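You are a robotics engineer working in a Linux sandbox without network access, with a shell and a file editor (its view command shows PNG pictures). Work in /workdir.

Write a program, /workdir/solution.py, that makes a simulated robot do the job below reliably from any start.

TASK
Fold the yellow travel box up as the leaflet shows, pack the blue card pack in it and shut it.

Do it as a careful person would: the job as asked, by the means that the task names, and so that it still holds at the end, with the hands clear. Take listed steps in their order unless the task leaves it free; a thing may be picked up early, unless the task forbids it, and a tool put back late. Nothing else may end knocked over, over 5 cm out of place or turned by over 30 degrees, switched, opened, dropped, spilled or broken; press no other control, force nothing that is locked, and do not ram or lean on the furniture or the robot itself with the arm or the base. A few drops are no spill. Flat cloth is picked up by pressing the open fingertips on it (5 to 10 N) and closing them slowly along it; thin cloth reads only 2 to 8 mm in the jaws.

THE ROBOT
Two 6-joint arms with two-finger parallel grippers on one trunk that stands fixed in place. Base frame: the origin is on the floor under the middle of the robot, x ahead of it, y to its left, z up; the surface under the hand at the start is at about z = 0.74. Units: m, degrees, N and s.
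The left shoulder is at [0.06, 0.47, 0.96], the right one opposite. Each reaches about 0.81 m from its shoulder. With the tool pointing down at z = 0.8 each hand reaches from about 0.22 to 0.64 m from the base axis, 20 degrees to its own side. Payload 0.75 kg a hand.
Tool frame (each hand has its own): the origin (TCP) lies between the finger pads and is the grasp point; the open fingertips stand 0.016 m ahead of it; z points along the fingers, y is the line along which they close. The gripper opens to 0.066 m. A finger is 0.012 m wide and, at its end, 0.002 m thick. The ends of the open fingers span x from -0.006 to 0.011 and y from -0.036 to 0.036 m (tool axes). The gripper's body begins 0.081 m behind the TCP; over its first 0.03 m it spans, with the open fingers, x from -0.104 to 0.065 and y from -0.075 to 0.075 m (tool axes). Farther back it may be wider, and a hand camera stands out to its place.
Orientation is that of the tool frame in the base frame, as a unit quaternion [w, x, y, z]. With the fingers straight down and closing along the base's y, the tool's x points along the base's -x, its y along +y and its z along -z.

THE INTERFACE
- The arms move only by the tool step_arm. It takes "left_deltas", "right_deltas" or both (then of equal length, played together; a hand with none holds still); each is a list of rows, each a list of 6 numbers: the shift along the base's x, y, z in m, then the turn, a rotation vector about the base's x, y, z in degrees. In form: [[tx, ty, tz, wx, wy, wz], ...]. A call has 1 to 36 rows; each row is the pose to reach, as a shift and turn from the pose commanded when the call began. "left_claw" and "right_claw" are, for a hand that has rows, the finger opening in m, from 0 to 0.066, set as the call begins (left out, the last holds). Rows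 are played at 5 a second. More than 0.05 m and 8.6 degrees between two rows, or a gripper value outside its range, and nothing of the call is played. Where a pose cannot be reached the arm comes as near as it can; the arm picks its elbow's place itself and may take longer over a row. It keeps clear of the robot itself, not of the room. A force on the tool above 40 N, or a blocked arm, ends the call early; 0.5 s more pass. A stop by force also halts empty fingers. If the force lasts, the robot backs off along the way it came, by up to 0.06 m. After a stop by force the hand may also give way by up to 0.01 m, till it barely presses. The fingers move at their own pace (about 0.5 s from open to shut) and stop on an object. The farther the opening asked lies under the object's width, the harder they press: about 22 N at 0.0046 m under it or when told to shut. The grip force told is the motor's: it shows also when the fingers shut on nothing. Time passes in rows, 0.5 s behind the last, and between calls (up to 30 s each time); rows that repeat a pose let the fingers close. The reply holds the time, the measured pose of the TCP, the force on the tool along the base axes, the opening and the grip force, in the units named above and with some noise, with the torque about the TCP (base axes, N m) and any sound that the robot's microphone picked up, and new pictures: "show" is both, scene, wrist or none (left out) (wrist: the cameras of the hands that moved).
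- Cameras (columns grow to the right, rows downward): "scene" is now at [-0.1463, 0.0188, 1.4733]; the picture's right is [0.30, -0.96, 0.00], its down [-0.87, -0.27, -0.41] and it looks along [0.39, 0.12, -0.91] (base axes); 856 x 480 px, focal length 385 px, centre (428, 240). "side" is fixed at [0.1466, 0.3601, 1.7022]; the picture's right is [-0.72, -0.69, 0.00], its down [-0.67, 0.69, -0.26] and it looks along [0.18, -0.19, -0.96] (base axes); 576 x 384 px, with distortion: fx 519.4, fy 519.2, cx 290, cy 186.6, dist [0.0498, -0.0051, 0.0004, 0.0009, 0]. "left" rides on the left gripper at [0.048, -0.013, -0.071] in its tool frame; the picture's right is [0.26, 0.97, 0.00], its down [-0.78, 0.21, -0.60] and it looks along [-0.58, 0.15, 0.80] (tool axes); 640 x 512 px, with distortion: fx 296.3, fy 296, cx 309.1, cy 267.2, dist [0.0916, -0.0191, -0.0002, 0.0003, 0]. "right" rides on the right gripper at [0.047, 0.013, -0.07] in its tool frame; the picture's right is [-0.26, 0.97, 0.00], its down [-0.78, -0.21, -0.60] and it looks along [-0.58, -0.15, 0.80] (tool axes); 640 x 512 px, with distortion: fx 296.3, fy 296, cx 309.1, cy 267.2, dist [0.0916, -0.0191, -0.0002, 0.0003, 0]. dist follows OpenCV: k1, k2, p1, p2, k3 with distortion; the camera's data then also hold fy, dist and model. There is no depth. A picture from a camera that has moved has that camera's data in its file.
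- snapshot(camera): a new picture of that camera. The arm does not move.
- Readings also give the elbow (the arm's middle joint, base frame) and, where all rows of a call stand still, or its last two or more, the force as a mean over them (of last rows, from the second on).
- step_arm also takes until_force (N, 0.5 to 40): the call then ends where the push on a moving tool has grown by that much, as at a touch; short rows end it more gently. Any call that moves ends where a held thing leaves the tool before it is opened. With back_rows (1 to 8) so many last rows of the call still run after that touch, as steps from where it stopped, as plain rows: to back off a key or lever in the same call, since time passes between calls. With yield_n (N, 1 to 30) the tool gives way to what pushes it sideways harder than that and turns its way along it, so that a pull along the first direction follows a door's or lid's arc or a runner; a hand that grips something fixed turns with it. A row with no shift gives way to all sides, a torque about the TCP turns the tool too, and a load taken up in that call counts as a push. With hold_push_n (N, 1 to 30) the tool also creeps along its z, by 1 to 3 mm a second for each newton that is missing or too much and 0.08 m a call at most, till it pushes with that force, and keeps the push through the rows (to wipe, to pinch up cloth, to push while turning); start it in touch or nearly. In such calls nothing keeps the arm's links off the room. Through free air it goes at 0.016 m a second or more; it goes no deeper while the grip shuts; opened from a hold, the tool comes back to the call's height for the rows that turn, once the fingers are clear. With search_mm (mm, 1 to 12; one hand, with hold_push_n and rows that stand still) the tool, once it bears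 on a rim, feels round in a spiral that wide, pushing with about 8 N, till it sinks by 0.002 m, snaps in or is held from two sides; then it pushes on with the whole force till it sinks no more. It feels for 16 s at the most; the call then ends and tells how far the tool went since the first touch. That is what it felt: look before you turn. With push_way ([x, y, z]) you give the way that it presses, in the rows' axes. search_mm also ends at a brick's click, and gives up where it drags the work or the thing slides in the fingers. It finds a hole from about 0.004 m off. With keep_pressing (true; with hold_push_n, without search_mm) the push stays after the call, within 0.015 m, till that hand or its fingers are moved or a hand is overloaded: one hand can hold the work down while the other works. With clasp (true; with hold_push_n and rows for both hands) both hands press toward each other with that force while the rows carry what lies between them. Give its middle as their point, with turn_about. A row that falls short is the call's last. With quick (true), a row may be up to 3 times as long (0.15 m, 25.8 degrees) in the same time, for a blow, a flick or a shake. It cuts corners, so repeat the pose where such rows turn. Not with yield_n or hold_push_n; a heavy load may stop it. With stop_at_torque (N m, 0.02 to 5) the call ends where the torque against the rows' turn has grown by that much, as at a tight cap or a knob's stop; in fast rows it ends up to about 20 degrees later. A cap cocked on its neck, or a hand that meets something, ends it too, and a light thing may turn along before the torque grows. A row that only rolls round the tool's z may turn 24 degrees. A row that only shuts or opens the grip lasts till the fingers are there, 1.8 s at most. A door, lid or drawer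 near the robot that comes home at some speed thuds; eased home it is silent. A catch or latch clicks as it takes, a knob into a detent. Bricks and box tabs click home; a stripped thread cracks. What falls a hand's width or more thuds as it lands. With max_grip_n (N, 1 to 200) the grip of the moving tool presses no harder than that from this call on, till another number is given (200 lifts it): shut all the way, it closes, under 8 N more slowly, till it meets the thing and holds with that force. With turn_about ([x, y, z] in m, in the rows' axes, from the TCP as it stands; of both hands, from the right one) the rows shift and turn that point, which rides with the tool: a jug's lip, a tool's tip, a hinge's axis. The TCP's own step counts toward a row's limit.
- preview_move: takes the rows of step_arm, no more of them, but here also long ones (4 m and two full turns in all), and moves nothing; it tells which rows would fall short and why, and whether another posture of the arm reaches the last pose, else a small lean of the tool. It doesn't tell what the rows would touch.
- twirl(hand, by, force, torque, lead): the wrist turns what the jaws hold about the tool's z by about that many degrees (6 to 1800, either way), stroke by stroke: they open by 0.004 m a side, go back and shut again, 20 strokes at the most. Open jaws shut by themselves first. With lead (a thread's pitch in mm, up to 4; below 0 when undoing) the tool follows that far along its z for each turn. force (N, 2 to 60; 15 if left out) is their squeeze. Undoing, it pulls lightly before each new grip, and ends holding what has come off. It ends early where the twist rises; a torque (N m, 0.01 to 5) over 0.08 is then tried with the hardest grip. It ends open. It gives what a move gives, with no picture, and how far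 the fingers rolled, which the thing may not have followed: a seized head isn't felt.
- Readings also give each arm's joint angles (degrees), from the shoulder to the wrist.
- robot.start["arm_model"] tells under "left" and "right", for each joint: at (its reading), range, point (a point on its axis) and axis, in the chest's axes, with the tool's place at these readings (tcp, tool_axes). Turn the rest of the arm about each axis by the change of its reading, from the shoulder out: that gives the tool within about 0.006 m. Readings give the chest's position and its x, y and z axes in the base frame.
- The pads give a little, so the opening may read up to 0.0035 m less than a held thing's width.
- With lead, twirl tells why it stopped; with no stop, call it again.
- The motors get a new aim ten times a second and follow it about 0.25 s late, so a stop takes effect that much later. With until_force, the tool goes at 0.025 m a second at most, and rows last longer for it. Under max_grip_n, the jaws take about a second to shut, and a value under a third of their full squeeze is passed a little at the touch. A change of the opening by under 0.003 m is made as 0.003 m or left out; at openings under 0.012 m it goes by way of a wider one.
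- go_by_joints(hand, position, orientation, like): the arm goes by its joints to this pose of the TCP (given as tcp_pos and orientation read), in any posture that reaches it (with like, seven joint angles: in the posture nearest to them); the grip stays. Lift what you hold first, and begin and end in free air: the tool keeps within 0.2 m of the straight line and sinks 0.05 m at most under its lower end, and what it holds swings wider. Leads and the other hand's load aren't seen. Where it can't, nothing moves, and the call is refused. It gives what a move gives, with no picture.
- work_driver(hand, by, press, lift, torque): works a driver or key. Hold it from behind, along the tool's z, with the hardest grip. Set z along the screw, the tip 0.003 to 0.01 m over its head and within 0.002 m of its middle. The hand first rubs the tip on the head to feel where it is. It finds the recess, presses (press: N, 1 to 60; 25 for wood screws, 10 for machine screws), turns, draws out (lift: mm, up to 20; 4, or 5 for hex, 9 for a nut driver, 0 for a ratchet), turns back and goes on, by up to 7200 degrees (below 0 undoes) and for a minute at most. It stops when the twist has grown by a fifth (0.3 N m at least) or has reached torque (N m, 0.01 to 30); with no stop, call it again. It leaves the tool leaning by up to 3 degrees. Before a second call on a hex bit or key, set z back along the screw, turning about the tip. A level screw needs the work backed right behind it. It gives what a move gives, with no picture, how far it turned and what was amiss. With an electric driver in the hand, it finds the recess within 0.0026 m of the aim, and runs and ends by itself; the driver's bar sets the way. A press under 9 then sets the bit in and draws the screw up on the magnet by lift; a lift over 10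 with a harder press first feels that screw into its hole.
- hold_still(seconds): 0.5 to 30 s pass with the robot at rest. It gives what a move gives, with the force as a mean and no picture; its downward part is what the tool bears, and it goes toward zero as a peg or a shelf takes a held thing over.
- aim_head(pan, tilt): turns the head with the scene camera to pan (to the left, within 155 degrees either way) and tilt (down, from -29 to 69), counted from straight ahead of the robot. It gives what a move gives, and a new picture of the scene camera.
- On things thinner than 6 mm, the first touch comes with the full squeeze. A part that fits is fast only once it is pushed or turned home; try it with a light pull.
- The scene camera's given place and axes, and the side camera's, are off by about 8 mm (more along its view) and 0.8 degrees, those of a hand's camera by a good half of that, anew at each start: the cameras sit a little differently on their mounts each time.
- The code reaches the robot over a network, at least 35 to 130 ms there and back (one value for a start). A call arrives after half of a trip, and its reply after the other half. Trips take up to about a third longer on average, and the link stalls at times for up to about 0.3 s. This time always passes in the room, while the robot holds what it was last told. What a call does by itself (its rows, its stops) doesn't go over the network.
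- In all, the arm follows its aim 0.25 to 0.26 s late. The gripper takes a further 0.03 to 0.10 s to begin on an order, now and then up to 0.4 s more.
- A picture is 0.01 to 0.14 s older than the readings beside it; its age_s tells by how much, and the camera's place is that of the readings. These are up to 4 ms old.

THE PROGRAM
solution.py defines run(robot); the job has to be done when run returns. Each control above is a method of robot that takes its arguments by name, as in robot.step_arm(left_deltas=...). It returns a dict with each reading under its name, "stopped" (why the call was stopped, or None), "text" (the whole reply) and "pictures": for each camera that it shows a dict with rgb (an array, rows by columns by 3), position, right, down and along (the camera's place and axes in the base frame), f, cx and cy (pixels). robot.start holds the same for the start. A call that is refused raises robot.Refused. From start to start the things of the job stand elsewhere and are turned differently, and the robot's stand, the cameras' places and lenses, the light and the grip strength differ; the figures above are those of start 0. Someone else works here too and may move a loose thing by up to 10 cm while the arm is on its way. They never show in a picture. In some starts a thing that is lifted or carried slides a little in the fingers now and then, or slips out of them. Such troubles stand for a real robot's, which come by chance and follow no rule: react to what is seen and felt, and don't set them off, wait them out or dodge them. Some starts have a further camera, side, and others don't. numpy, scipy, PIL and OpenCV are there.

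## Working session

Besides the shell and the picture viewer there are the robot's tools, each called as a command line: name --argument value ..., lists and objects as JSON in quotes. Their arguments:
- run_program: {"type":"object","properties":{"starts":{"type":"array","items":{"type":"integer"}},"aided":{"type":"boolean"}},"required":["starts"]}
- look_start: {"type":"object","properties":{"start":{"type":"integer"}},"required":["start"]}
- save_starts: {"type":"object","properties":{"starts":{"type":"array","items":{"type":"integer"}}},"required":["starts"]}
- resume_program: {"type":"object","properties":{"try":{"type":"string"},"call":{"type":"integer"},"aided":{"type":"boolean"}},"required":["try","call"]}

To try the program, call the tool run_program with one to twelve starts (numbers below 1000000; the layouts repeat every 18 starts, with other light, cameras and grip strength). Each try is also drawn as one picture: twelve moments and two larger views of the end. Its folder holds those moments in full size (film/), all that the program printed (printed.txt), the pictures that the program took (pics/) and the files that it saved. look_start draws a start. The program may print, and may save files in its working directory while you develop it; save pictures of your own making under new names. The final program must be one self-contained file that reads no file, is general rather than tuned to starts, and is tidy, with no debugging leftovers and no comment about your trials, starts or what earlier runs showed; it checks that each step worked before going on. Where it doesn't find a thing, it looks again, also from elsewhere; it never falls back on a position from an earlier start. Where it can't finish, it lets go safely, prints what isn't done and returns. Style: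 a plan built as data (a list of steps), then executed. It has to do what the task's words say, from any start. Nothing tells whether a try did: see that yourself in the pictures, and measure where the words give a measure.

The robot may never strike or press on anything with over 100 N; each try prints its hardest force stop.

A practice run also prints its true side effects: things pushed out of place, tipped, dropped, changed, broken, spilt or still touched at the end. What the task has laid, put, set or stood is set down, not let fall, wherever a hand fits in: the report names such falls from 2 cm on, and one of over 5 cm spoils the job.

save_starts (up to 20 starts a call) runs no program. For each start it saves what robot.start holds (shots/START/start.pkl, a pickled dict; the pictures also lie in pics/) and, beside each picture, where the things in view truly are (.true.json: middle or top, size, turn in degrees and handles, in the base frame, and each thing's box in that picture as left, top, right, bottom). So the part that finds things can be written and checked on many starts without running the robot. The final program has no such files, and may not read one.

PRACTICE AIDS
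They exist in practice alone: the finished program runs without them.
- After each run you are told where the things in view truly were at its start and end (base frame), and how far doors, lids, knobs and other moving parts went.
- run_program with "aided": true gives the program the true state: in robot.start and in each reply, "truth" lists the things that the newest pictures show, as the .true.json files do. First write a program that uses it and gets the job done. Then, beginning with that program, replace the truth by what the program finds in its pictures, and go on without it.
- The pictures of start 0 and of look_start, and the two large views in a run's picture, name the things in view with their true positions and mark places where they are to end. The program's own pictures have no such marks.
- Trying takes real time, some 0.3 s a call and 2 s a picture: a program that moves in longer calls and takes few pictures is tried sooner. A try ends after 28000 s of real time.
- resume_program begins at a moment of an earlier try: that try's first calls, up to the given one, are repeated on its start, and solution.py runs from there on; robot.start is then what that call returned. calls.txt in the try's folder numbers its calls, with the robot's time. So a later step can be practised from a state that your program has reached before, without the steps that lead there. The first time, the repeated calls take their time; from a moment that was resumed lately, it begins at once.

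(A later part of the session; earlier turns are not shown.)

```bash
cd /workdir; cat src/30_vision.py src/35_things.py
```

```text
# ---------------------------------------------------------------- seeing

class View:
    """One picture with its lens, and the readings of the arms when it was taken."""

    def __init__(self, camera, picture, joints, widths):
        self.camera, self.joints, self.widths = camera, joints, widths
        self.rgb = picture["rgb"]
        self.focal = np.array([picture["f"], picture.get("fy", picture["f"])])
        self.centre = np.array([picture["cx"], picture["cy"]])
        self.dist = np.array(picture.get("dist", np.zeros(5)), float)
        axes = np.array([picture["right"], picture["down"], picture["along"]]).T
        self.stated = Pose(picture["position"], turn(rotvec(axes)))
        smooth = cv2.GaussianBlur(self.rgb.astype(np.float32), (0, 0), 0.7)
        red, green, blue = np.moveaxis(smooth, -1, 0)
        self.bright = smooth.max(-1)
        self.light = np.log(red + green + 20)
        self.yellow = (green - blue) / (green + blue + 10)
        self.blue = (blue - red) / (blue + red + 10)

    def project(self, pose, points):
        local = pose.inverse()(points)
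        flat = local[..., :2] / np.maximum(local[..., 2:], 1e-3)
        square = np.minimum((flat ** 2).sum(-1, keepdims=True), 3)
        return flat * (1 + self.dist[0] * square + self.dist[1] * square ** 2) * self.focal + self.centre

    def rays(self, pose, pixels):
        bent = (np.asarray(pixels) - self.centre) / self.focal
        flat = bent
        for _ in range(5):
            square = np.minimum((flat ** 2).sum(-1, keepdims=True), 3)
            flat = bent / (1 + self.dist[0] * square + self.dist[1] * square ** 2)
        return unit(np.concatenate([flat, np.ones_like(flat[..., :1])], -1) @ pose.R.T)

    def inside(self, pixels, margin=3):
        return ((pixels > margin) & (pixels < np.array(self.rgb.shape[1::-1]) - 1 - margin)).all(-1)

    def across(self, pose, points, tangents):
        """Where lines show: pixels, the picture's normals, and the pixels that they move per metre."""
        pixels = self.project(pose, points)
        slopes = np.stack([self.project(pose, points + 1e-5 * axis) - pixels for axis in (X, Y, Z)], -1) / 1e-5
        along = np.einsum("nij,nj->ni", slopes, tangents)
        normals = unit(along[:, ::-1] * [1, -1] + 1e-9)
        return pixels, normals, np.einsum("ni,nij->nj", normals, slopes)


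def sample(image, pixels):
    return map_coordinates(image, [pixels[..., 1], pixels[..., 0]], order=1, mode="nearest")


def find_steps(profiles, reach, usable=True):
    """The strongest fall in each profile (half-pixel samples, centred): its offset in pixels and its size."""
    falls = (profiles[:, :-6] - profiles[:, 6:]) * usable
    offsets = (np.arange(falls.shape[1]) - (falls.shape[1] - 1) / 2) / 2
    best = (falls * (np.abs(offsets) <= reach[:, None]) / (1 + (offsets / reach[:, None]) ** 2 / 2)).argmax(1)
    rows = np.arange(len(best))
    window = profiles[rows[:, None], best[:, None] + np.arange(7)]
    share = np.clip((window - window[:, -1:]) / (window[:, :1] - window[:, -1:] + 1e-9), 0, 1)
    return offsets[best] + (share.sum(1) - 3.5) / 2, falls[rows, best]


def blocked(hulls, origin, rays):
    """Which rays meet one of the convex bodies, each given by its planes."""
    hit = np.zeros(rays.shape[:-1], bool)
    for planes in hulls:
        room, speed = -(planes[:, :3] @ origin + planes[:, 3]), rays @ planes[:, :3].T
        length = room / np.where(np.abs(speed) < 1e-9, 1e-9, speed)
        enter = np.where(speed < 0, length, 0).max(-1)
        hit |= (enter < np.where(speed >= 0, length, np.inf).min(-1)) & (enter > 0)
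    return hit


def hull(corners, margin):
    return ConvexHull(corners).equations - [0, 0, 0, margin]


class Belief:
    """What is known of the box and of the robot's own errors, kept as an extended Kalman filter."""
    OFFSETS = {"left": slice(0, 6), "right": slice(6, 12)}
    MOUNT = {"left": slice(12, 18), "right": slice(18, 24), "scene": slice(24, 30)}
    BOX = slice(30, 36)
    ANGLES = slice(36, 36 + len(CREASES))
    SLOP = slice(ANGLES.stop, ANGLES.stop + 6)

    def __init__(self, kinematics):
        self.kinematics = kinematics
        self.x = np.zeros(self.SLOP.stop)
        self.x[self.BOX][2] = TABLE_Z + CARD / 2
        spread = np.zeros_like(self.x)
        for hand in HANDS:
            spread[self.OFFSETS[hand]] = np.array([1, 1, 1, 2.5, 2.5, 2.5]) * DEG
            spread[self.MOUNT[hand]] = [5 * MM] * 3 + [0.4 * DEG] * 3
        spread[self.MOUNT["scene"]] = [8 * MM, 8 * MM, 12 * MM] + [0.8 * DEG] * 3
        spread[self.BOX] = [0, 0, 1 * MM, 0, 0, 0]
        self.P = np.diag(spread ** 2 + 1e-12)

    def frame(self):
        x = self.x[self.BOX]
        return Pose(x[:3], turn([x[3], x[4], 0]) @ turn(x[5] * Z))

    def angles(self):
        return dict(zip(CREASES, self.x[self.ANGLES]))

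    def poses(self):
        return fold(self.frame(), self.angles())

    def angle(self, name):
        """A crease's angle and its uncertainty, in degrees."""
        k = self.ANGLES.start + CREASES.index(name)
        return self.x[k] / DEG, np.sqrt(self.P[k, k]) / DEG

    def forget(self, k, value, spread):
        self.x[k] = value
        self.P[k, :] = self.P[:, k] = 0
        self.P[k, k] = spread ** 2 + 1e-12

    def expect(self, name, degrees, spread):
        self.forget(self.ANGLES.start + CREASES.index(name), degrees * DEG, spread * DEG)

    def place(self, x, y, yaw, spread, turned):
        for k, value, doubt in ((0, x, spread), (1, y, spread), (5, yaw, turned)):
            self.forget(self.BOX.start + k, value, doubt)

    def doubt(self, spread, turned):
        """The box may have slid and turned by so much."""
        for k, doubt in ((0, spread), (1, spread), (5, turned)):
            self.P[self.BOX.start + k, self.BOX.start + k] += doubt ** 2

    def tool(self, hand, joints):
        return self.kinematics[hand].pose(joints + self.x[self.OFFSETS[hand]])

    def camera(self, view):
        """The camera's true pose, and the screw (spin, shift at the origin) by which each state moves it."""
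        screws, pose = np.zeros((len(self.x), 6)), view.stated
        if view.camera in HANDS:
            arm, joints = self.kinematics[view.camera], view.joints[view.camera]
            tool, axes, points = arm.forward(joints + self.x[self.OFFSETS[view.camera]])
            pose = tool @ arm.pose(joints).inverse() @ pose
            screws[self.OFFSETS[view.camera]] = np.hstack([axes, np.cross(points, axes)])
        for part in (self.MOUNT[view.camera], self.SLOP):
            pose = pose @ Pose(self.x[part][:3], turn(self.x[part][3:]))
            screws[part] = np.block([[np.zeros((3, 3)), pose.R.T], [pose.R.T, np.cross(pose.p, pose.R.T)]])
        return pose, screws

    def robot_hulls(self, view):
        hulls = []
        for hand in HANDS:
            joints = view.joints[hand] + self.x[self.OFFSETS[hand]]
            tool, _, points = self.kinematics[hand].forward(joints)
            parts = gripper_parts(view.widths[hand])
            if hand == view.camera:
                hulls += [hull(tool(part), 1 * MM) for part in parts[:4]]
                continue
            hulls += [hull(tool(part), 5 * MM) for part in parts]
            cube = block((-40, 40), (-40, 40), (-40, 40))
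            hulls += [hull(np.vstack([cube + points[a], cube + points[b]]), 0) for a, b in ((1, 2), (2, 4))]
        if view.camera == "scene":
            hulls.append(hull(block((-300, 175), (-620, 620), (815, 835)), 3 * MM))
        return hulls

    def search(self, view, pixels, normals, J, P, scale):
        """Pixels along each normal, as far out as the edge may lie."""
        spread = np.sqrt(np.maximum(((J @ P) * J).sum(1), 0))
        reach = np.clip(scale * spread + 2, 2, 40)
        span = np.ceil(reach.max()) + 2
        return pixels[:, None] + normals[:, None] * np.arange(-span, span + 0.1, 0.5)[:, None], reach

    def box_edges(self, view, P, scale):
        """How far the box's edges show from where they are expected, and how that hangs on the state."""
        camera, screws = self.camera(view)
        poses = self.poses()
        R = np.array([poses[name].R for name in NAMES])[BLANK.panel]
        origins = np.array([poses[name].p for name in NAMES])[BLANK.panel]
        points = np.einsum("nij,nj->ni", R, BLANK.point) + origins
        outward, up = np.einsum("nij,nj->ni", R, BLANK.normal), R[:, :, 2]
        sight = unit(camera.p - points)
        facing, edge_on = (sight * up).sum(1), (sight * outward).sum(1)
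        points = points + up * (-np.sign(facing * edge_on) * CARD / 2 * ~BLANK.hinged)[:, None]
        pixels, normals, pull = view.across(camera, points, np.cross(up, outward))
        flip = np.sign((pull * outward).sum(1))[:, None]
        normals, pull = normals * flip, pull * flip
        keep = np.flatnonzero(view.inside(pixels, 6) & (camera.inverse()(points)[:, 2] > 0.03))
        rays = view.rays(camera, pixels[keep, None] + normals[keep, None] * np.array([-4, -2.5, 2.5, 4])[:, None])
        label, reach = BLANK.cast(poses, camera.p, rays)
        own = BLANK.panel[keep, None]
        far = np.linalg.norm(points[keep] - camera.p, axis=1)
        clear = (label[:, :2] == own).all(1) & (label[:, 2] == label[:, 3]) & (label[:, 2] != own[:, 0])
        clear &= ~blocked(self.robot_hulls(view), camera.p, rays[:, [0, 3]]).any(1)
        bare = label[:, 2] < 0
        behind = np.array([poses[name].R[:, 2] for name in NAMES])[label[:, 2]]
        creased = BLANK.hinged[keep] & (np.abs((behind * up[keep]).sum(1)) < 0.85)
        clear &= bare | creased | (~BLANK.hinged[keep] & (reach[:, 2] > far + 6 * MM))
        keep, bare = keep[clear], bare[clear]
        if not len(keep):
            return np.zeros((0, len(self.x))), np.zeros(0), np.zeros(0), keep, pixels[keep]
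        points, pixels, normals, pull = points[keep], pixels[keep], normals[keep], pull[keep]

        J = -np.hstack([np.cross(points, pull), pull]) @ screws.T
        J[:, self.BOX] = np.hstack([pull, np.cross(points - poses["floor"].p, pull)])
        for k, name in enumerate(CREASES):
            moved = np.isin(BLANK.panel[keep], [j for j, other in enumerate(NAMES) if name in carried_by(other)])
            axis, pivot = poses[name].R @ PANELS[name].axis, poses[name](PANELS[name].pivot)
            J[:, self.ANGLES.start + k] = moved * (np.cross(axis, points - pivot) * pull).sum(1)

        line, reach = self.search(view, pixels, normals, J, P, scale)
        yellow, light, bright = (sample(image, line) for image in (view.yellow, view.light, view.bright))
        seen = view.inside(line, 1)
        card = seen[:, :-6] & seen[:, 6:] & (yellow[:, :-6] > 0.3)
        miss, fall = find_steps(yellow, reach, card & (bright[:, 6:] > 25))
        found = fall > 0.13
        if not bare.all():
            both = card & (yellow[:, 6:] > 0.3)
            darker, down = find_steps(light, reach, both)
            lighter, rise = find_steps(-light, reach, both)
            miss = np.where(bare, miss, np.where(down > rise, darker, lighter))
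            found = np.where(bare, found, np.maximum(down, rise) > 0.07)
        noise = np.where(bare, 1.0, 2.0)
        return J[found], miss[found], noise[found], keep[found], (pixels + normals * miss[:, None])[found]

    def finger_edges(self, view, P, scale):
        """The same for the outline of the camera's own open fingers."""
        camera, screws = self.camera(view)
        tool = self.tool(view.camera, view.joints[view.camera])
        width, lines = view.widths[view.camera], []
        for sign in (1, -1):
            ends = [[finger_corner(back, side, face, sign, width) for back in (1 * MM, 36 * MM)]
                    for side, face in ((-1, 0), (1, 1))]
            ends.append([finger_corner(0, side, 0, sign, width) for side in (-1, 1)])
            middle = finger_corner(20 * MM, 1, 0, sign, width)
            for (a, b), count in zip(ends, (18, 18, 8)):
                lines += [(a + share * (b - a), b - a, middle) for share in np.linspace(0.1, 0.9, count)]
        points, tangents, middles = np.moveaxis(np.array(lines), 1, 0)
        points = tool(points)
        pixels, normals, pull = view.across(camera, points, unit(tangents) @ tool.R.T)
        flip = np.sign(((pixels - view.project(camera, tool(middles))) * normals).sum(1))[:, None]
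        normals, pull = normals * flip, pull * flip
        J = np.zeros((len(points), len(self.x)))
        mount = self.MOUNT[view.camera]
        J[:, mount] = -np.hstack([np.cross(points, pull), pull]) @ screws[mount].T
        line, reach = self.search(view, pixels, normals, J, P, scale)
        bright = sample(view.bright, line)
        miss, rise = find_steps(-bright, reach, bright[:, :-6] < 90)
        found = rise > 22
        return (J[found], miss[found], np.full(found.sum(), 0.7), np.flatnonzero(found),
                (pixels + normals * miss[:, None])[found])

    def fit(self, view, edges):
        """Takes in one picture. Returns which of the edge points were found where they are now expected."""
        slop = [0.6 * MM] * 3 + [0.15 * DEG] * 3 if view.camera in HANDS else [0.1 * MM] * 3 + [0.01 * DEG] * 3
        for k, spread in zip(range(self.SLOP.start, self.SLOP.stop), slop):
            self.forget(k, 0, spread)
        start, prior = self.x.copy(), self.P
        P = prior
        for narrow in (1, 0.6, 0.35, 0.2, 0.1, 0.03, 0, 0):
            J, miss, noise, which, pixels = edges(view, narrow ** 2 * prior + P * (narrow < 1), 2.5)
            target = miss + J @ (self.x - start)
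            width = noise + narrow * np.sqrt(np.maximum(((J @ prior) * J).sum(1), 0))
            left = miss
            for _ in range(6):
                weight = 1 / (1 + (left / width) ** 2) ** 2 / (8 * noise ** 2)
                P = np.linalg.solve(np.eye(len(start)) + prior @ J.T @ (J * weight[:, None]), prior)
                step = P @ J.T @ (weight * target)
                left = target - J @ step
                width = np.maximum(noise, 0.8 * width)
            self.x = start + step
        self.P = (P + P.T) / 2
        agree = np.abs(left) < 1.5 * noise
        view.matched = pixels[agree]
        return which[agree]


def table_map(view, pose, height, cell):
    """The picture's pixel for each cell of a level grid, and the grid."""
    xs, ys = np.meshgrid(np.arange(-0.1, 1.0, cell), np.arange(-0.7, 0.8, cell), indexing="ij")
    grid = np.stack([xs, ys, np.full_like(xs, height)], -1)
    pixels = view.project(pose, grid)
    return pixels, grid, view.inside(pixels) & (pose.inverse()(grid)[..., 2] > 0.05)


def find_blank(belief, view):
    """The flat blank's place and heading, and how well its shape fits there (up to 1)."""
    cell = 4 * MM
    pixels, grid, seen = table_map(view, belief.camera(view)[0], TABLE_Z, cell)
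    bright = sample(view.bright, pixels)
    lit = seen & (bright > 0.45 * np.percentile(bright[seen], 90))
    evidence = (lit * np.clip((sample(view.yellow, pixels) - 0.33) / 0.08, -1, 1)).astype(np.float32)
    near = np.stack(np.meshgrid(*[np.arange(-72, 73) * cell] * 2, indexing="ij"), -1)
    best = (-np.inf,)
    for yaw in np.arange(-180, 180, 3) * DEG:
        shape = (BLANK.label(near @ turn(yaw * Z)[:2, :2]) >= 0).astype(np.float32)
        rim = cv2.dilate(shape, np.ones((9, 9))) - shape
        score = cv2.filter2D(evidence, -1, shape - rim, borderType=cv2.BORDER_CONSTANT) / (shape + rim).sum()
        at = np.unravel_index(score.argmax(), score.shape)
        best = max(best, (score[at], *grid[at][:2], yaw))
    return best


PACK = block((-37, 37), (-27, 27), (0, 24))


def blue_patches(view):
    """The pixels of the largest blue patches, by ever stricter measures of blue."""
    for least in (0.03, 0.16, 0.3):
        blue = cv2.morphologyEx(np.uint8((view.blue > least) & (view.bright > 25)), cv2.MORPH_OPEN, np.ones((3, 3)))
        _, labels, stats, _ = cv2.connectedComponentsWithStats(blue)
        for k in 1 + np.argsort(-stats[1:, cv2.CC_STAT_AREA])[:8]:
            if np.percentile(view.blue[labels == k], 90) > 0.2:
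                yield np.argwhere(labels == k)[:, ::-1]


def find_pack(belief, view):
    """The pose of the pack's underside on the table, and how well its shape fits there (up to 1)."""
    camera = belief.camera(view)[0]
    best = (0, None)
    for patch in blue_patches(view):
        middle = patch.mean(0)
        ray = view.rays(camera, middle)
        place = camera.p + ray * (TABLE_Z + 0.02 - camera.p[2]) / min(ray[2], -0.1)
        size = 0.07 * view.focal[0] / np.linalg.norm(place - camera.p)
        if not 0.15 < len(patch) / size ** 2 < 2 or not 0.1 < place[0] < 0.8 or abs(place[1]) > 0.6:
            continue
        zoom = 60 / size
        pixels = middle + np.stack(np.meshgrid(*[np.arange(-80, 80) / zoom] * 2), -1)
        tone = sample(view.blue, pixels)
        evidence = np.clip((tone - np.median(tone) - 0.2) / 0.1, -1, 1)
        _, labels = cv2.connectedComponents(np.uint8(evidence > 0))
        cells = np.argwhere(labels == 1 + np.bincount(labels.ravel(), minlength=2)[1:].argmax())
        if len(cells) < 500:
            continue
        cv2.fillConvexPoly(evidence, cv2.convexHull(np.int32(cells[:, ::-1])), 1)
        evidence *= view.inside(pixels) & ~blocked(belief.robot_hulls(view), camera.p, view.rays(camera, pixels))
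        outside = np.maximum(evidence, 0).sum()

        def misfit(x):
            corners = view.project(camera, Pose([*x[:2], TABLE_Z], turn(x[2] * 20 * Z))(PACK))
            outline = cv2.convexHull(np.int32(16 * (corners - pixels[0, 0]) * zoom))
            shape = cv2.fillConvexPoly(np.zeros((160, 160), np.uint8), outline, 255, cv2.LINE_AA, 4)
            return -(shape * evidence).sum() / 255 / max(outside, 0.7 * shape.sum() / 255)

        for yaw in np.arange(-60, 91, 30) * DEG:
            first = np.array([*place[:2], yaw / 20])
            fit = minimize(misfit, first, method="Nelder-Mead", options={
                "initial_simplex": first + np.vstack([np.zeros(3), 6 * MM * np.eye(3)]), "xatol": 1e-4})
            if -fit.fun > best[0]:
                best = (-fit.fun, Pose([*fit.x[:2], TABLE_Z], turn(np.arctan(np.tan(fit.x[2] * 20)) * Z)))
    return best


def find_leaflet(belief, view):
    """Points along the foot of the white leaflet that stands beyond the blank."""
    pixels, grid, seen = table_map(view, belief.camera(view)[0], TABLE_Z, 4 * MM)
    blue, bright, yellow = (sample(image, pixels) for image in (view.blue, view.bright, view.yellow))
    table = seen & (yellow < 0.3) & (np.linalg.norm(grid - belief.frame()([0.1, 0, 0]), axis=-1) < 0.2)
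    tone, light = np.median(blue[table]), np.median(bright[table])
    white = seen & (np.abs(blue - tone - 0.25) < 0.14) & (bright > 0.85 * light)
    white &= grid[..., 0] > belief.frame().p[0] + 0.15
    count, labels = cv2.connectedComponents(cv2.morphologyEx(np.uint8(white), cv2.MORPH_OPEN, np.ones((2, 2))))
    white &= (np.bincount(labels.ravel()) > 150)[labels] & (labels > 0)
    columns = np.flatnonzero(white.any(0))
    return grid[white.argmax(0)[columns], columns]
```

```bash
cd /workdir; cat dev/harness.py dev/f1.py dev/f3.py dev/dry.py; cat runs/022_start10/printed.txt
```

```text
# ---- development harness
import pickle,os,time,glob
np.set_printoptions(precision=2,suppress=True,linewidth=170)
def overlay(belief,view,gamma=.75):
    im=(255*(view.rgb/255.)**gamma).astype(np.uint8).copy();cam=belief.camera(view)[0];poses=belief.poses()
    P=np.array([poses[NAMES[k]](p) for k,p in zip(BLANK.panel,BLANK.point)]);px=view.project(cam,P)
    ok=view.inside(px)&(cam.inverse()(P)[:,2]>.02);lab,reach=BLANK.cast(poses,cam.p,unit(P-cam.p));ok&=reach>np.linalg.norm(P-cam.p,axis=1)-.004
    for q in px[ok]: im[int(q[1]+.5),int(q[0]+.5)]=(255,0,0)
    for q in getattr(view,'matched',[]):
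        if view.inside(q): im[int(q[1]+.5),int(q[0]+.5)]=(0,0,255)
    return im
def sheet(ims,fn,cols=3):
    h=max(i.shape[0] for i in ims);w=max(i.shape[1] for i in ims);W=np.zeros((h*((len(ims)+cols-1)//cols),w*cols,3),np.uint8)
    for k,i in enumerate(ims): W[k//cols*h:k//cols*h+i.shape[0],k%cols*w:k%cols*w+i.shape[1]]=i
    cv2.imwrite(fn,W[...,::-1])
LOG=[]
class Count:
    """counts calls like calls.txt does"""
    def __init__(s,robot,n=0): s._r=robot;s.n=n;s.start=robot.start;s.truth={}
    def __getattr__(s,k):
        if k in('dry','g'): return None
        f=getattr(s._r,k)
        def call(**kw):
            s.n+=1;r=f(**kw)
            if 'left_tcp_pos' in r and getattr(s,'g',None):
                s.g.take(r);LOG.append((s.n,k,{h:(a.kinematics.solve(a.command,a.joints)[0],a.joints,a.force,np.array(r[h+'_moment']),a.aim) for h,a in s.g.arms.items()}));pickle.dump(LOG,open('log.pkl','wb'))
            for key,val in r.items():
                if key not in s.start and key not in('pictures','truth','stopped','text','taken') and 'mean' not in key and 'allow' not in key and 'sound' not in key: print('  KEY',s.n,key,val)
            if r.get('pictures'): s.truth={t['name'].replace('yellow travel box ','').replace(' wall','').replace(' lid',''):t for t in r.get('truth',[])}
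            for key,val in r.items():
                if 'sound' in key or 'hear' in key: print('  SOUND',s.n,key,val)
            return r
        return call
def ang(g,names=None):
    T=g.robot.truth;b=T.get('yellow travel box')
    short=lambda n:''.join(w[0] for w in n.split()) if ' ' in n else n
    return (f"box {b['centre']} {b['yaw']+90:.0f} t{b['tilt']} " if b else '')+' '.join(f"{short(n)}={t['now']:.0f}" for n,t in sorted(T.items()) if 'now' in t and (abs(t['now'])>=.5 if names is None else n in names))
def checkpoint(g,name,extra=None):
    r=g.robot;g.robot=None;rep=g.reply;g.reply=None
    pickle.dump((r.n,{h:{k:(v if not isinstance(v,Pose) else (v.p,v.R)) for k,v in a.__dict__.items() if k!='kinematics'} for h,a in g.arms.items()},g.belief.x,g.belief.P,getattr(g,'start0',None) or {k:v for k,v in r.start.items() if k!='pictures'},extra),open(f'ck_{name}.pkl','wb'));g.robot=r;g.reply=rep
    print('CHECKPOINT',name,'call',r.n)
def restore(robot,path):
    n,arms,x,P,st,extra=pickle.load(open(path,'rb'))
    c=Count(robot,n);c.start=st;g=Rig(c);c.g=g;g.start0=st;g.belief.x,g.belief.P=x,P
    for h,d in arms.items():
        for k,v in d.items(): setattr(g.arms[h],k,Pose(*v) if isinstance(v,tuple) else v)
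    g.reply=robot.start;g.extra=extra
    return g
SHOTS=[]
def shot(g,cam,tag='',crop=True):
    v=g.view(cam);im=(255*(v.rgb/255.)**.75).astype(np.uint8)
    if cam=='scene':
        c=v.project(v.stated,g.belief.frame()([0.03,0,.04])).astype(int);x0=np.clip(c[0]-100,0,im.shape[1]-200);y0=np.clip(c[1]-80,0,im.shape[0]-160)
        im=cv2.resize(im[y0:y0+160,x0:x0+200],(480,384),interpolation=cv2.INTER_CUBIC)
    else: im=cv2.resize(im[::-1,::-1],(480,384),interpolation=cv2.INTER_AREA)
    im=im.copy();cv2.putText(im,f'{len(SHOTS)} {cam} {tag}',(5,16),0,.55,(255,255,255),1);SHOTS.append(im);sheet(SHOTS,'sheet.png',4)
    print(f'[{len(SHOTS)-1}] {tag}:',ang(g));return v
def tip(g,h,finger=0):
    return (g.belief.frame().inverse()@g.tool(h))([TIP_X,finger*g.arms[h].width/2,TIP_Z])*1e3
def B(g,p,R,finger=0,width=0): return g.belief.frame()@hand_at(np.array(p)*MM,R,finger,width)
def calib(robot):
    g=Rig(Count(robot));g.robot.g=g;b=g.belief
    for h in HANDS: g.jump(h,Pose([.33,.3*SIDE[h],1.0],attitude(-30*SIDE[h])))
    g.take(g.robot.aim_head(pan=5,tilt=55));v=g.view('scene',g.reply)
    sc,x,y,yaw=find_blank(b,v);b.place(x,y,yaw,20*MM,2*DEG);b.fit(v,b.box_edges)
    for h in HANDS:
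        s=SIDE[h]
        for k,(p,R) in enumerate([((0,60*s,130),attitude(-20*s,10,120*s)),((-20,110*s,70),attitude(-90*s,30,100*s)),((30,120*s,60),attitude(0,35,90*s))]):
            g.move({h:[B(g,p,R)]},speed=.2,spin=40,show='wrist');v=g.view(h,g.reply)
            if k==0: b.fit(v,b.finger_edges)
            n=b.fit(v,b.box_edges)
        g.move({h:[B(g,(0,220*s,120),attitude(-40*s,30,90*s))]},speed=.2,spin=40)
    return g
def F(g,f): return g.belief.frame().R@np.array(f,float)
def low(g,p,R,width=0,fingers=(1,-1)):
    "pose with the lowest tip corner at box point p (mm)"
    c=np.array([finger_corner(0,s,0,f,width) for s in(-1,1) for f in fingers])@R.T;k=c[c[:,2]<c[:,2].min()+1e-4].mean(0)
    return g.belief.frame()@Pose(np.array(p)*MM-k,R)
def lowtip(g,h):
    T=g.belief.frame().inverse()@g.tool(h);c=T(np.array([finger_corner(0,s,0,f,g.arms[h].width) for s in(-1,1) for f in (1,-1)]));return c[c[:,2]<c[:,2].min()+1e-3].mean(0)*1e3
def look(g,h,tag=''):
    b=g.belief;b.doubt(2*MM,1*DEG);v=shot(g,h,tag);n=b.fit(v,b.box_edges);return n
def zoom(g,h,finger,tag=''):
    v=g.view(h,g.reply if g.reply.get('pictures',{}).get(h) else None);b=g.belief
    c=v.project(b.camera(v)[0],g.tool(h)([TIP_X,finger*g.arms[h].width/2,TIP_Z])).astype(int);a=(255*(v.rgb/255.)**.6).astype(np.uint8)
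    im=cv2.resize(cv2.getRectSubPix(a,(125,100),(float(c[0]),float(c[1])))[::-1,::-1],(300,240),interpolation=cv2.INTER_CUBIC).copy()
    cv2.putText(im,tag,(5,16),0,.55,(255,255,255),1);SHOTS.append(im);sheet(SHOTS,'sheet.png',5)
# ---- job harness
VIEWS=[]
def pack_state(g):
    enc=lambda v:('POSE',v.p,v.R) if isinstance(v,Pose) else v
    return dict(n=g.robot.n,arms={h:{k:enc(v) for k,v in a.__dict__.items() if k!='kinematics'} for h,a in g.arms.items()},x=g.belief.x.copy(),P=g.belief.P.copy(),
      own={k:enc(v) for k,v in g.__dict__.items() if k not in('robot','arms','belief','reply')},start={k:v for k,v in g.robot.start.items() if k not in('pictures','truth')})
def unpack_state(g,d):
    dec=lambda v:Pose(*v[1:]) if isinstance(v,tuple) and len(v)==3 and isinstance(v[0],str) and v[0]=='POSE' else v
    g.belief.x,g.belief.P=d['x'].copy(),d['P'].copy()
    for h,a in d['arms'].items():
        for k,v in a.items(): setattr(g.arms[h],k,dec(v))
    for k,v in d['own'].items(): setattr(g,k,dec(v))
class Dev(Folder):
    verbose=True
    def view(s,camera,reply=None):
        reply=reply or s.robot.snapshot(camera=camera);v=super().view(camera,reply)
        if getattr(s.robot,'dry',0)!=1:
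            os.makedirs('views',exist_ok=True);pickle.dump(dict(camera=camera,picture=reply['pictures'][camera],state=pack_state(s),truth=s.robot.truth),open(f'views/{s.robot.n:03d}_{camera}.pkl','wb'))
        return v
    def ck(s,name):
        if getattr(s.robot,'dry',0)==1: return
        pickle.dump(pack_state(s),open(f'ck_{name}.pkl','wb'));print('CK',name,'call',s.robot.n)
    def choose(s,hand,*a,**k):
        r=super().choose(hand,*a,**k)
        if s.verbose:
            t=''
            if isinstance(r,Pose):
                z=-r.R[:,2];t='tip %s lean %.0f to %.0f cube %.0f'%((r([TIP_X,0,TIP_Z])*1e3).round(),np.arccos(min(1,z[2]))/DEG,np.arctan2(z[1],z[0])/DEG,np.arctan2(r.R[1,0],r.R[0,0])/DEG)
            print('  chose',hand,'clear %.0f cost %.1f ease %.0f'%(s.chosen[0]*1e3,s.chosen[1]*1e3,s.chosen[2]),t)
        return r
    def truths(s):
        "true angles into the belief"
        for n in CREASES:
            t=s.robot.truth.get(TRUE.get(n,n))
            if t: s.belief.expect(n,t['now'],1.5)
    def note(s,tag,cam=None):
        if getattr(s.robot,'dry',0)==1: return
        h=other(s.holder) if s.holder else 'left';v=s.view(cam or h);a=s.arms[h];f=s.belief.frame().R.T@a.force
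        print(f'[{len(SHOTS)}] {tag}: tip',lowtip(s,h).round(1),'f',f.round(),'w %.0f'%(a.width*1e3),ang(s))
        im=(255*(v.rgb/255.)**.7).astype(np.uint8)
        if v.camera=='scene':
            c=v.project(v.stated,s.belief.frame()([0.02,0,.06])).astype(int);x0=np.clip(c[0]-100,0,im.shape[1]-200);y0=np.clip(c[1]-80,0,im.shape[0]-160);im=cv2.resize(im[y0:y0+160,x0:x0+200],(400,320),interpolation=cv2.INTER_CUBIC)
        else: im=cv2.resize(im[::-1,::-1],(400,320),interpolation=cv2.INTER_AREA)
        im=im.copy();cv2.putText(im,f'{len(SHOTS)} {tag}',(5,16),0,.55,(255,255,255),1);SHOTS.append(im);sheet(SHOTS,'sheet.png',4)
TRUE={'tuck':'tuck flap'}
def begin(robot,path=None):
    if getattr(robot,'dry',0)==1: return robot.rig
    if path is None:
        g=Dev(Count(robot));g.robot.g=g;g.reply=robot.start;return g
    d=pickle.load(open('/workdir/runs/'+path,'rb'));c=Count(robot,d['n']);c.start=d['start'];g=Dev(c);c.g=g;unpack_state(g,d);g.reply={};return g
def load_view(fn):
    d=pickle.load(open(fn,'rb'))
    class R: start=d['state']['start'];n=0;truth=d['truth'];dry=1
    g=Dev(R);unpack_state(g,d['state']);return g,g.view(d['camera'],{'pictures':{d['camera']:d['picture']}})
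def tipzoom(fn,finger=1,half=30,scale=6):
    g,v=load_view(fn);h=v.camera;b=g.belief;cam=b.camera(v)[0];T=g.tool(h);w=g.arms[h].width
    c=v.project(cam,T([TIP_X,finger*w/2,TIP_Z]));a=(255*(v.rgb/255.)**.55).astype(np.uint8)
    im=cv2.resize(cv2.getRectSubPix(a,(2*half,2*half),(float(c[0]),float(c[1])))[::-1,::-1],None,fx=scale,fy=scale,interpolation=cv2.INTER_CUBIC).copy()
    cv2.putText(im,os.path.basename(fn)[:3],(5,16),0,.55,(255,255,255),1);return im
def lift(g,h,flaps,angles,notes):
    flap,flip=g.plan_lift(h,flaps,angles);g.ck('held_'+flap.crease.replace(' ','_'));g.scoop(h,flap,flip);last=0
    for a in notes:
        g.move({h:[g.on_box(*flap.stop(x,flip)) for x in np.linspace(last,a,5)[1:]]},speed=.015 if a<=15 else .04,spin=20);g.note(f'{a}');last=a
    return flap,flip
def run(robot):
    g=begin(robot);g.survey();g.calibrate_roughly();g.clear_pack();print('pack',g.pack.p*1e3)
    near=g.leaflet[np.abs(g.leaflet[:,1]-WORK_SPOT[1])<.12];x=min(WORK_SPOT[0],near[:,0].min()-.275)
    g.drag_box(x,[(0,150),(0,115),(140,95)]);g.calibrate();print(g.belief.frame().p*1e3,g.belief.x[35]/DEG,ang(g));g.ck('placed')
    h='left';flap,flip=lift(g,h,[(0,wing_flap(1),1),(.003,wing_flap(1),-1)],[0,12,30,50,70,90],[5,15,40,70,90])
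    g.move({h:[g.on_box(flap.stop(x,flip)[0]) for x in (80,70,60)]},speed=.04);g.note('released')
    g.move({h:[drawn_back(g.aim(h),.05)]});g.note('away','scene');g.truths();g.ck('back')
def lift(g,h,flaps,angles,notes,tries=3):
    flap,flip=g.plan_lift(h,flaps,angles)
    for k in range(tries):
        depth=g.scoop(h,flap,flip);last=4
        for a in notes:
            g.move({h:[g.on_box(*flap.stop(x,flip)) for x in np.linspace(last,a,5)[1:]]},speed=.02 if a<=20 else .04,spin=20);g.note(f'{a}');last=a
            t=g.robot.truth.get(flap.crease)
            if t and t['now']<a*.3 and a>10: break
        else: return flap,flip
        g.move({h:[drawn_back(g.aim(h),.02)]})
    raise Failed('no lift')
def run(robot):
    g=begin(robot,'018_start10/ck_placed.pkl')
    h='left';flap,flip=lift(g,h,[(0,wing_flap(1),1),(.003,wing_flap(1),-1)],[0,12,30,50,70,90],[20,55,90],2)
    g.move({h:[g.on_box(flap.stop(x,flip)[0]) for x in (80,70,60)]},speed=.04)
    g.move({h:[drawn_back(g.aim(h),.05)]});g.note('away','scene');g.truths();g.ck('back')
    flap,flip=lift(g,h,[(0,front_flap(55),1),(.003,front_flap(55),-1)],[0,30,60,90],[20,55,90],3)
    g.move({h:[g.on_box(flap.stop(x,flip)[0]) for x in (80,70,60)]},speed=.04)
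    g.move({h:[drawn_back(g.aim(h),.05)]});g.note('away','scene');g.truths();g.ck('front')
"""dry run: python3 dev/dry.py devfile layouts..."""
import sys,json;sys.path.insert(0,'/workdir/dev')
from core import *
import core
class DryRobot:
    dry=1;n=0;truth={};rows=0
class Dry(Dev):
    def follow(s,rows,grip=None,pause=0,**o):
        for h,w in (grip or {}).items(): s.arms[h].width=w
        n=len(next(iter(rows.values())));s.robot.rows+=n+pause+3;s.robot.n+=1;worst=1
        for k in range(n):
            for h,p in rows.items():
                a=s.arms[h];old=a.kinematics.pose(a.aim);a.aim=a.joints=p[k][0];a.push=p[k][1];g=old.gap(a.kinematics.pose(a.aim))
                if g[0]>.046 or g[1]>8*DEG: print('   BIG ROW',g)
                if a.aim[4]<8*DEG: s.warn(f'{h} wrist straight')
            if k%2==0 or k==n-1:
                for h in rows:
                    b=s.body(h);c=cKDTree(s.body(other(h))).query(b,distance_upper_bound=.03)[0].min()
                    if c<.012: s.warn(f'hands {c*1e3:.0f}')
                    c=cKDTree(ROBOT_PLATE).query(b,distance_upper_bound=.03)[0].min()
                    if c<.012: s.warn(f'plate {h} {c*1e3:.0f}')
        s.reply={}
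    warned=None
    def warn(s,t):
        k=(s.robot.n,t.split()[0])
        if k!=s.warned: print('   WARN call',s.robot.n,t)
        s.warned=k
    def jump(s,h,pose): a=s.arms[h];a.joints=a.kinematics.posture(pose)[0];a.anchor()
    def picture(s,c): return None
    def look(s,*a,**k): pass
    def truths(s): pass
    def survey(s):
        for h in HANDS: s.jump(h,parking(h))
    def calibrate_roughly(s):
        f=s.belief.fit;s.belief.fit=lambda *a:None;L=s.leaflet;core.find_leaflet=lambda *a:L;super().calibrate_roughly()
def make(n):
    st=pickle.load(open(f'/workdir/shots/{n}/start.pkl','rb'));r=DryRobot();r.start=st;g=r.rig=Dry(r);b=g.belief
    d=json.load(open(f'/workdir/shots/{n}/pics/000_scene.true.json'));d=d if isinstance(d,list) else d['things'];T={t['name']:t for t in d}
    t=T['yellow travel box'];b.place(*t['centre'][:2],(t['yaw']+90)*DEG,.001,.01);t=T['blue card pack'];g.pack=Pose([*t['centre'][:2],TABLE_Z],turn((t['yaw']+90)*DEG*Z))
    g.leaflet=FL(b,Rig.view(g,'scene',st));g.reply={}
    def fp(*a):
        p=g.aim('right').p
        return 1,(Pose([*PACK_SPOT,TABLE_Z],g.pack.R) if np.linalg.norm(p[:2]-PACK_SPOT)<.02 else g.pack)
    core.find_pack=fp
    return r
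FL=find_leaflet
if __name__=='__main__':
    ns=dict(core.__dict__);exec(open(sys.argv[1]).read(),ns)
    for n in sys.argv[2:]:
        r=make(int(n));t=time.time();print('== layout',n)
        if len(sys.argv)>4: r.rig.verbose=False
        try: ns['run'](r)
        except Failed as e:
            import traceback;print('   FAILED',e,[f.name for f in traceback.extract_tb(e.__traceback__)][1:])
        print('   calls',r.n,'robot time %.0f cpu %.0f'%(r.rows/5,time.time()-t))
  chose left clear 24 cost 0.0 ease 9 
  chose right clear 25 cost 2.1 ease 21 tip [-15. -45.   1.] lean 15 to -160 cube -46
[0] edge -21.5 -1.6 -0.3: tip [186.5 118.9  -1.3] f [-5. 10.  4.] w 66 box [0.373, 0.043, 0.741] -1 t0 
[1] nudged -19.6 -15.9 11.0: tip [184.6 104.6  10. ] f [ 6. -4. -2.] w 66 box [0.374, 0.042, 0.741] -1 t0 lw=1
[2] dropped -22.3 5.8 4.9: tip [187.3 126.3   3.9] f [ 7. -5. -1.] w 66 box [0.374, 0.042, 0.741] -1 t0 lw=1
[3] second -20.1 -3.1 -0.1: tip [185.1 117.4  -1.1] f [-6.  9.  5.] w 66 box [0.374, 0.042, 0.741] -1 t0 lw=1
[4] wedged 9.2 -8.5 0.7: tip [155.8 112.   -0.3] f [6. 2. 2.] w 66 box [0.374, 0.042, 0.741] -2 t0 back=4 lw=8 lid=1
[5] 20: tip [148.1 107.4  33.6] f [ 6. -1. -3.] w 66 box [0.374, 0.042, 0.741] -2 t0 back=14 lw=22 lid=7
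[6] 55: tip [111.  109.6  78.8] f [ 5. -1. -3.] w 66 box [0.374, 0.042, 0.741] -2 t0 back=45 lw=27 lid=8
[7] 90: tip [ 21.  113.8  95.4] f [ 3. -1. -1.] w 66 box [0.374, 0.042, 0.741] -2 t0 back=83 lw=21 lid=8
[8] away: tip [107.9 149.3 117.9] f [ 4. -1. -2.] w 66 box [0.374, 0.042, 0.741] -2 t0 back=33 lw=11
CK back call 53
  chose left clear 9 cost 3.0 ease 27 
  chose right clear 15 cost 6.3 ease 19 tip [  0. -65.   1.] lean 30 to -90 cube 139
[9] edge -23.5 1.4 0.2: tip [-103.4   78.5   -0.8] f [-10.   5.   7.] w 66 box [0.376, 0.044, 0.741] -2 t0 back=32
[10] nudged -24.0 -1.9 5.3: tip [-100.1   79.     4.3] f [ 1. -1. -2.] w 66 box [0.376, 0.044, 0.741] -2 t0 back=32 front=1
[11] dropped -22.4 9.0 4.8: tip [-111.    77.4    3.8] f [ 1. -3. -3.] w 66 box [0.377, 0.044, 0.741] -2 t0 back=32 front=1
[12] second -25.7 -4.1 1.9: tip [-97.9  80.7   0.9] f [-6.  3.  1.] w 66 box [0.379, 0.045, 0.741] -4 t0 back=32
[13] wedged 4.0 -4.7 3.4: tip [-97.3  51.    2.4] f [-1.  1.  6.] w 66 box [0.38, 0.045, 0.741] -4 t0 back=32
[14] 20: tip [-84.4  57.8  16.5] f [-1.  0. -2.] w 66 box [0.38, 0.045, 0.741] -4 t0 back=32
[15] edge -25.8 -0.8 -0.0: tip [-101.2   80.8   -1. ] f [-11.   5.   7.] w 66 box [0.381, 0.045, 0.741] -5 t0 back=32
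[16] nudged -28.0 -5.1 5.3: tip [-96.9  83.    4.3] f [-1. -1. -3.] w 66 box [0.381, 0.045, 0.741] -5 t0 back=32 front=1
[17] dropped -25.5 5.1 5.4: tip [-107.1   80.5    4.4] f [ 2. -3. -2.] w 66 box [0.381, 0.045, 0.741] -5 t0 back=32 front=1
[18] second -25.5 -2.6 0.5: tip [-99.4  80.5  -0.5] f [-7.  4.  2.] w 66 box [0.382, 0.045, 0.741] -5 t0 back=32 front=1
[19] wedged 4.2 0.9 1.5: tip [-102.9   50.8    0.5] f [-5.  3.  5.] w 66 box [0.384, 0.044, 0.741] -6 t0 back=32 front=4
[20] 20: tip [-92.7  57.7  11.9] f [-4.  0. -5.] w 66 box [0.389, 0.044, 0.742] -10 t1 back=32 front=17 ro=1
[21] 55: tip [-76.4  56.7  28.3] f [-6.  4.  1.] w 66 box [0.391, 0.044, 0.741] -11 t0 back=32 front=48 ro=1
[22] 90: tip [-16.3  54.6  34.8] f [-6.  2.  1.] w 66 box [0.391, 0.044, 0.741] -11 t0 back=32 front=86 ro=1
[23] away: tip [-87.4  53.8  77.9] f [ 2. -3. -2.] w 66 box [0.391, 0.044, 0.741] -11 t0 back=32 front=42 ro=1
CK front call 93
```

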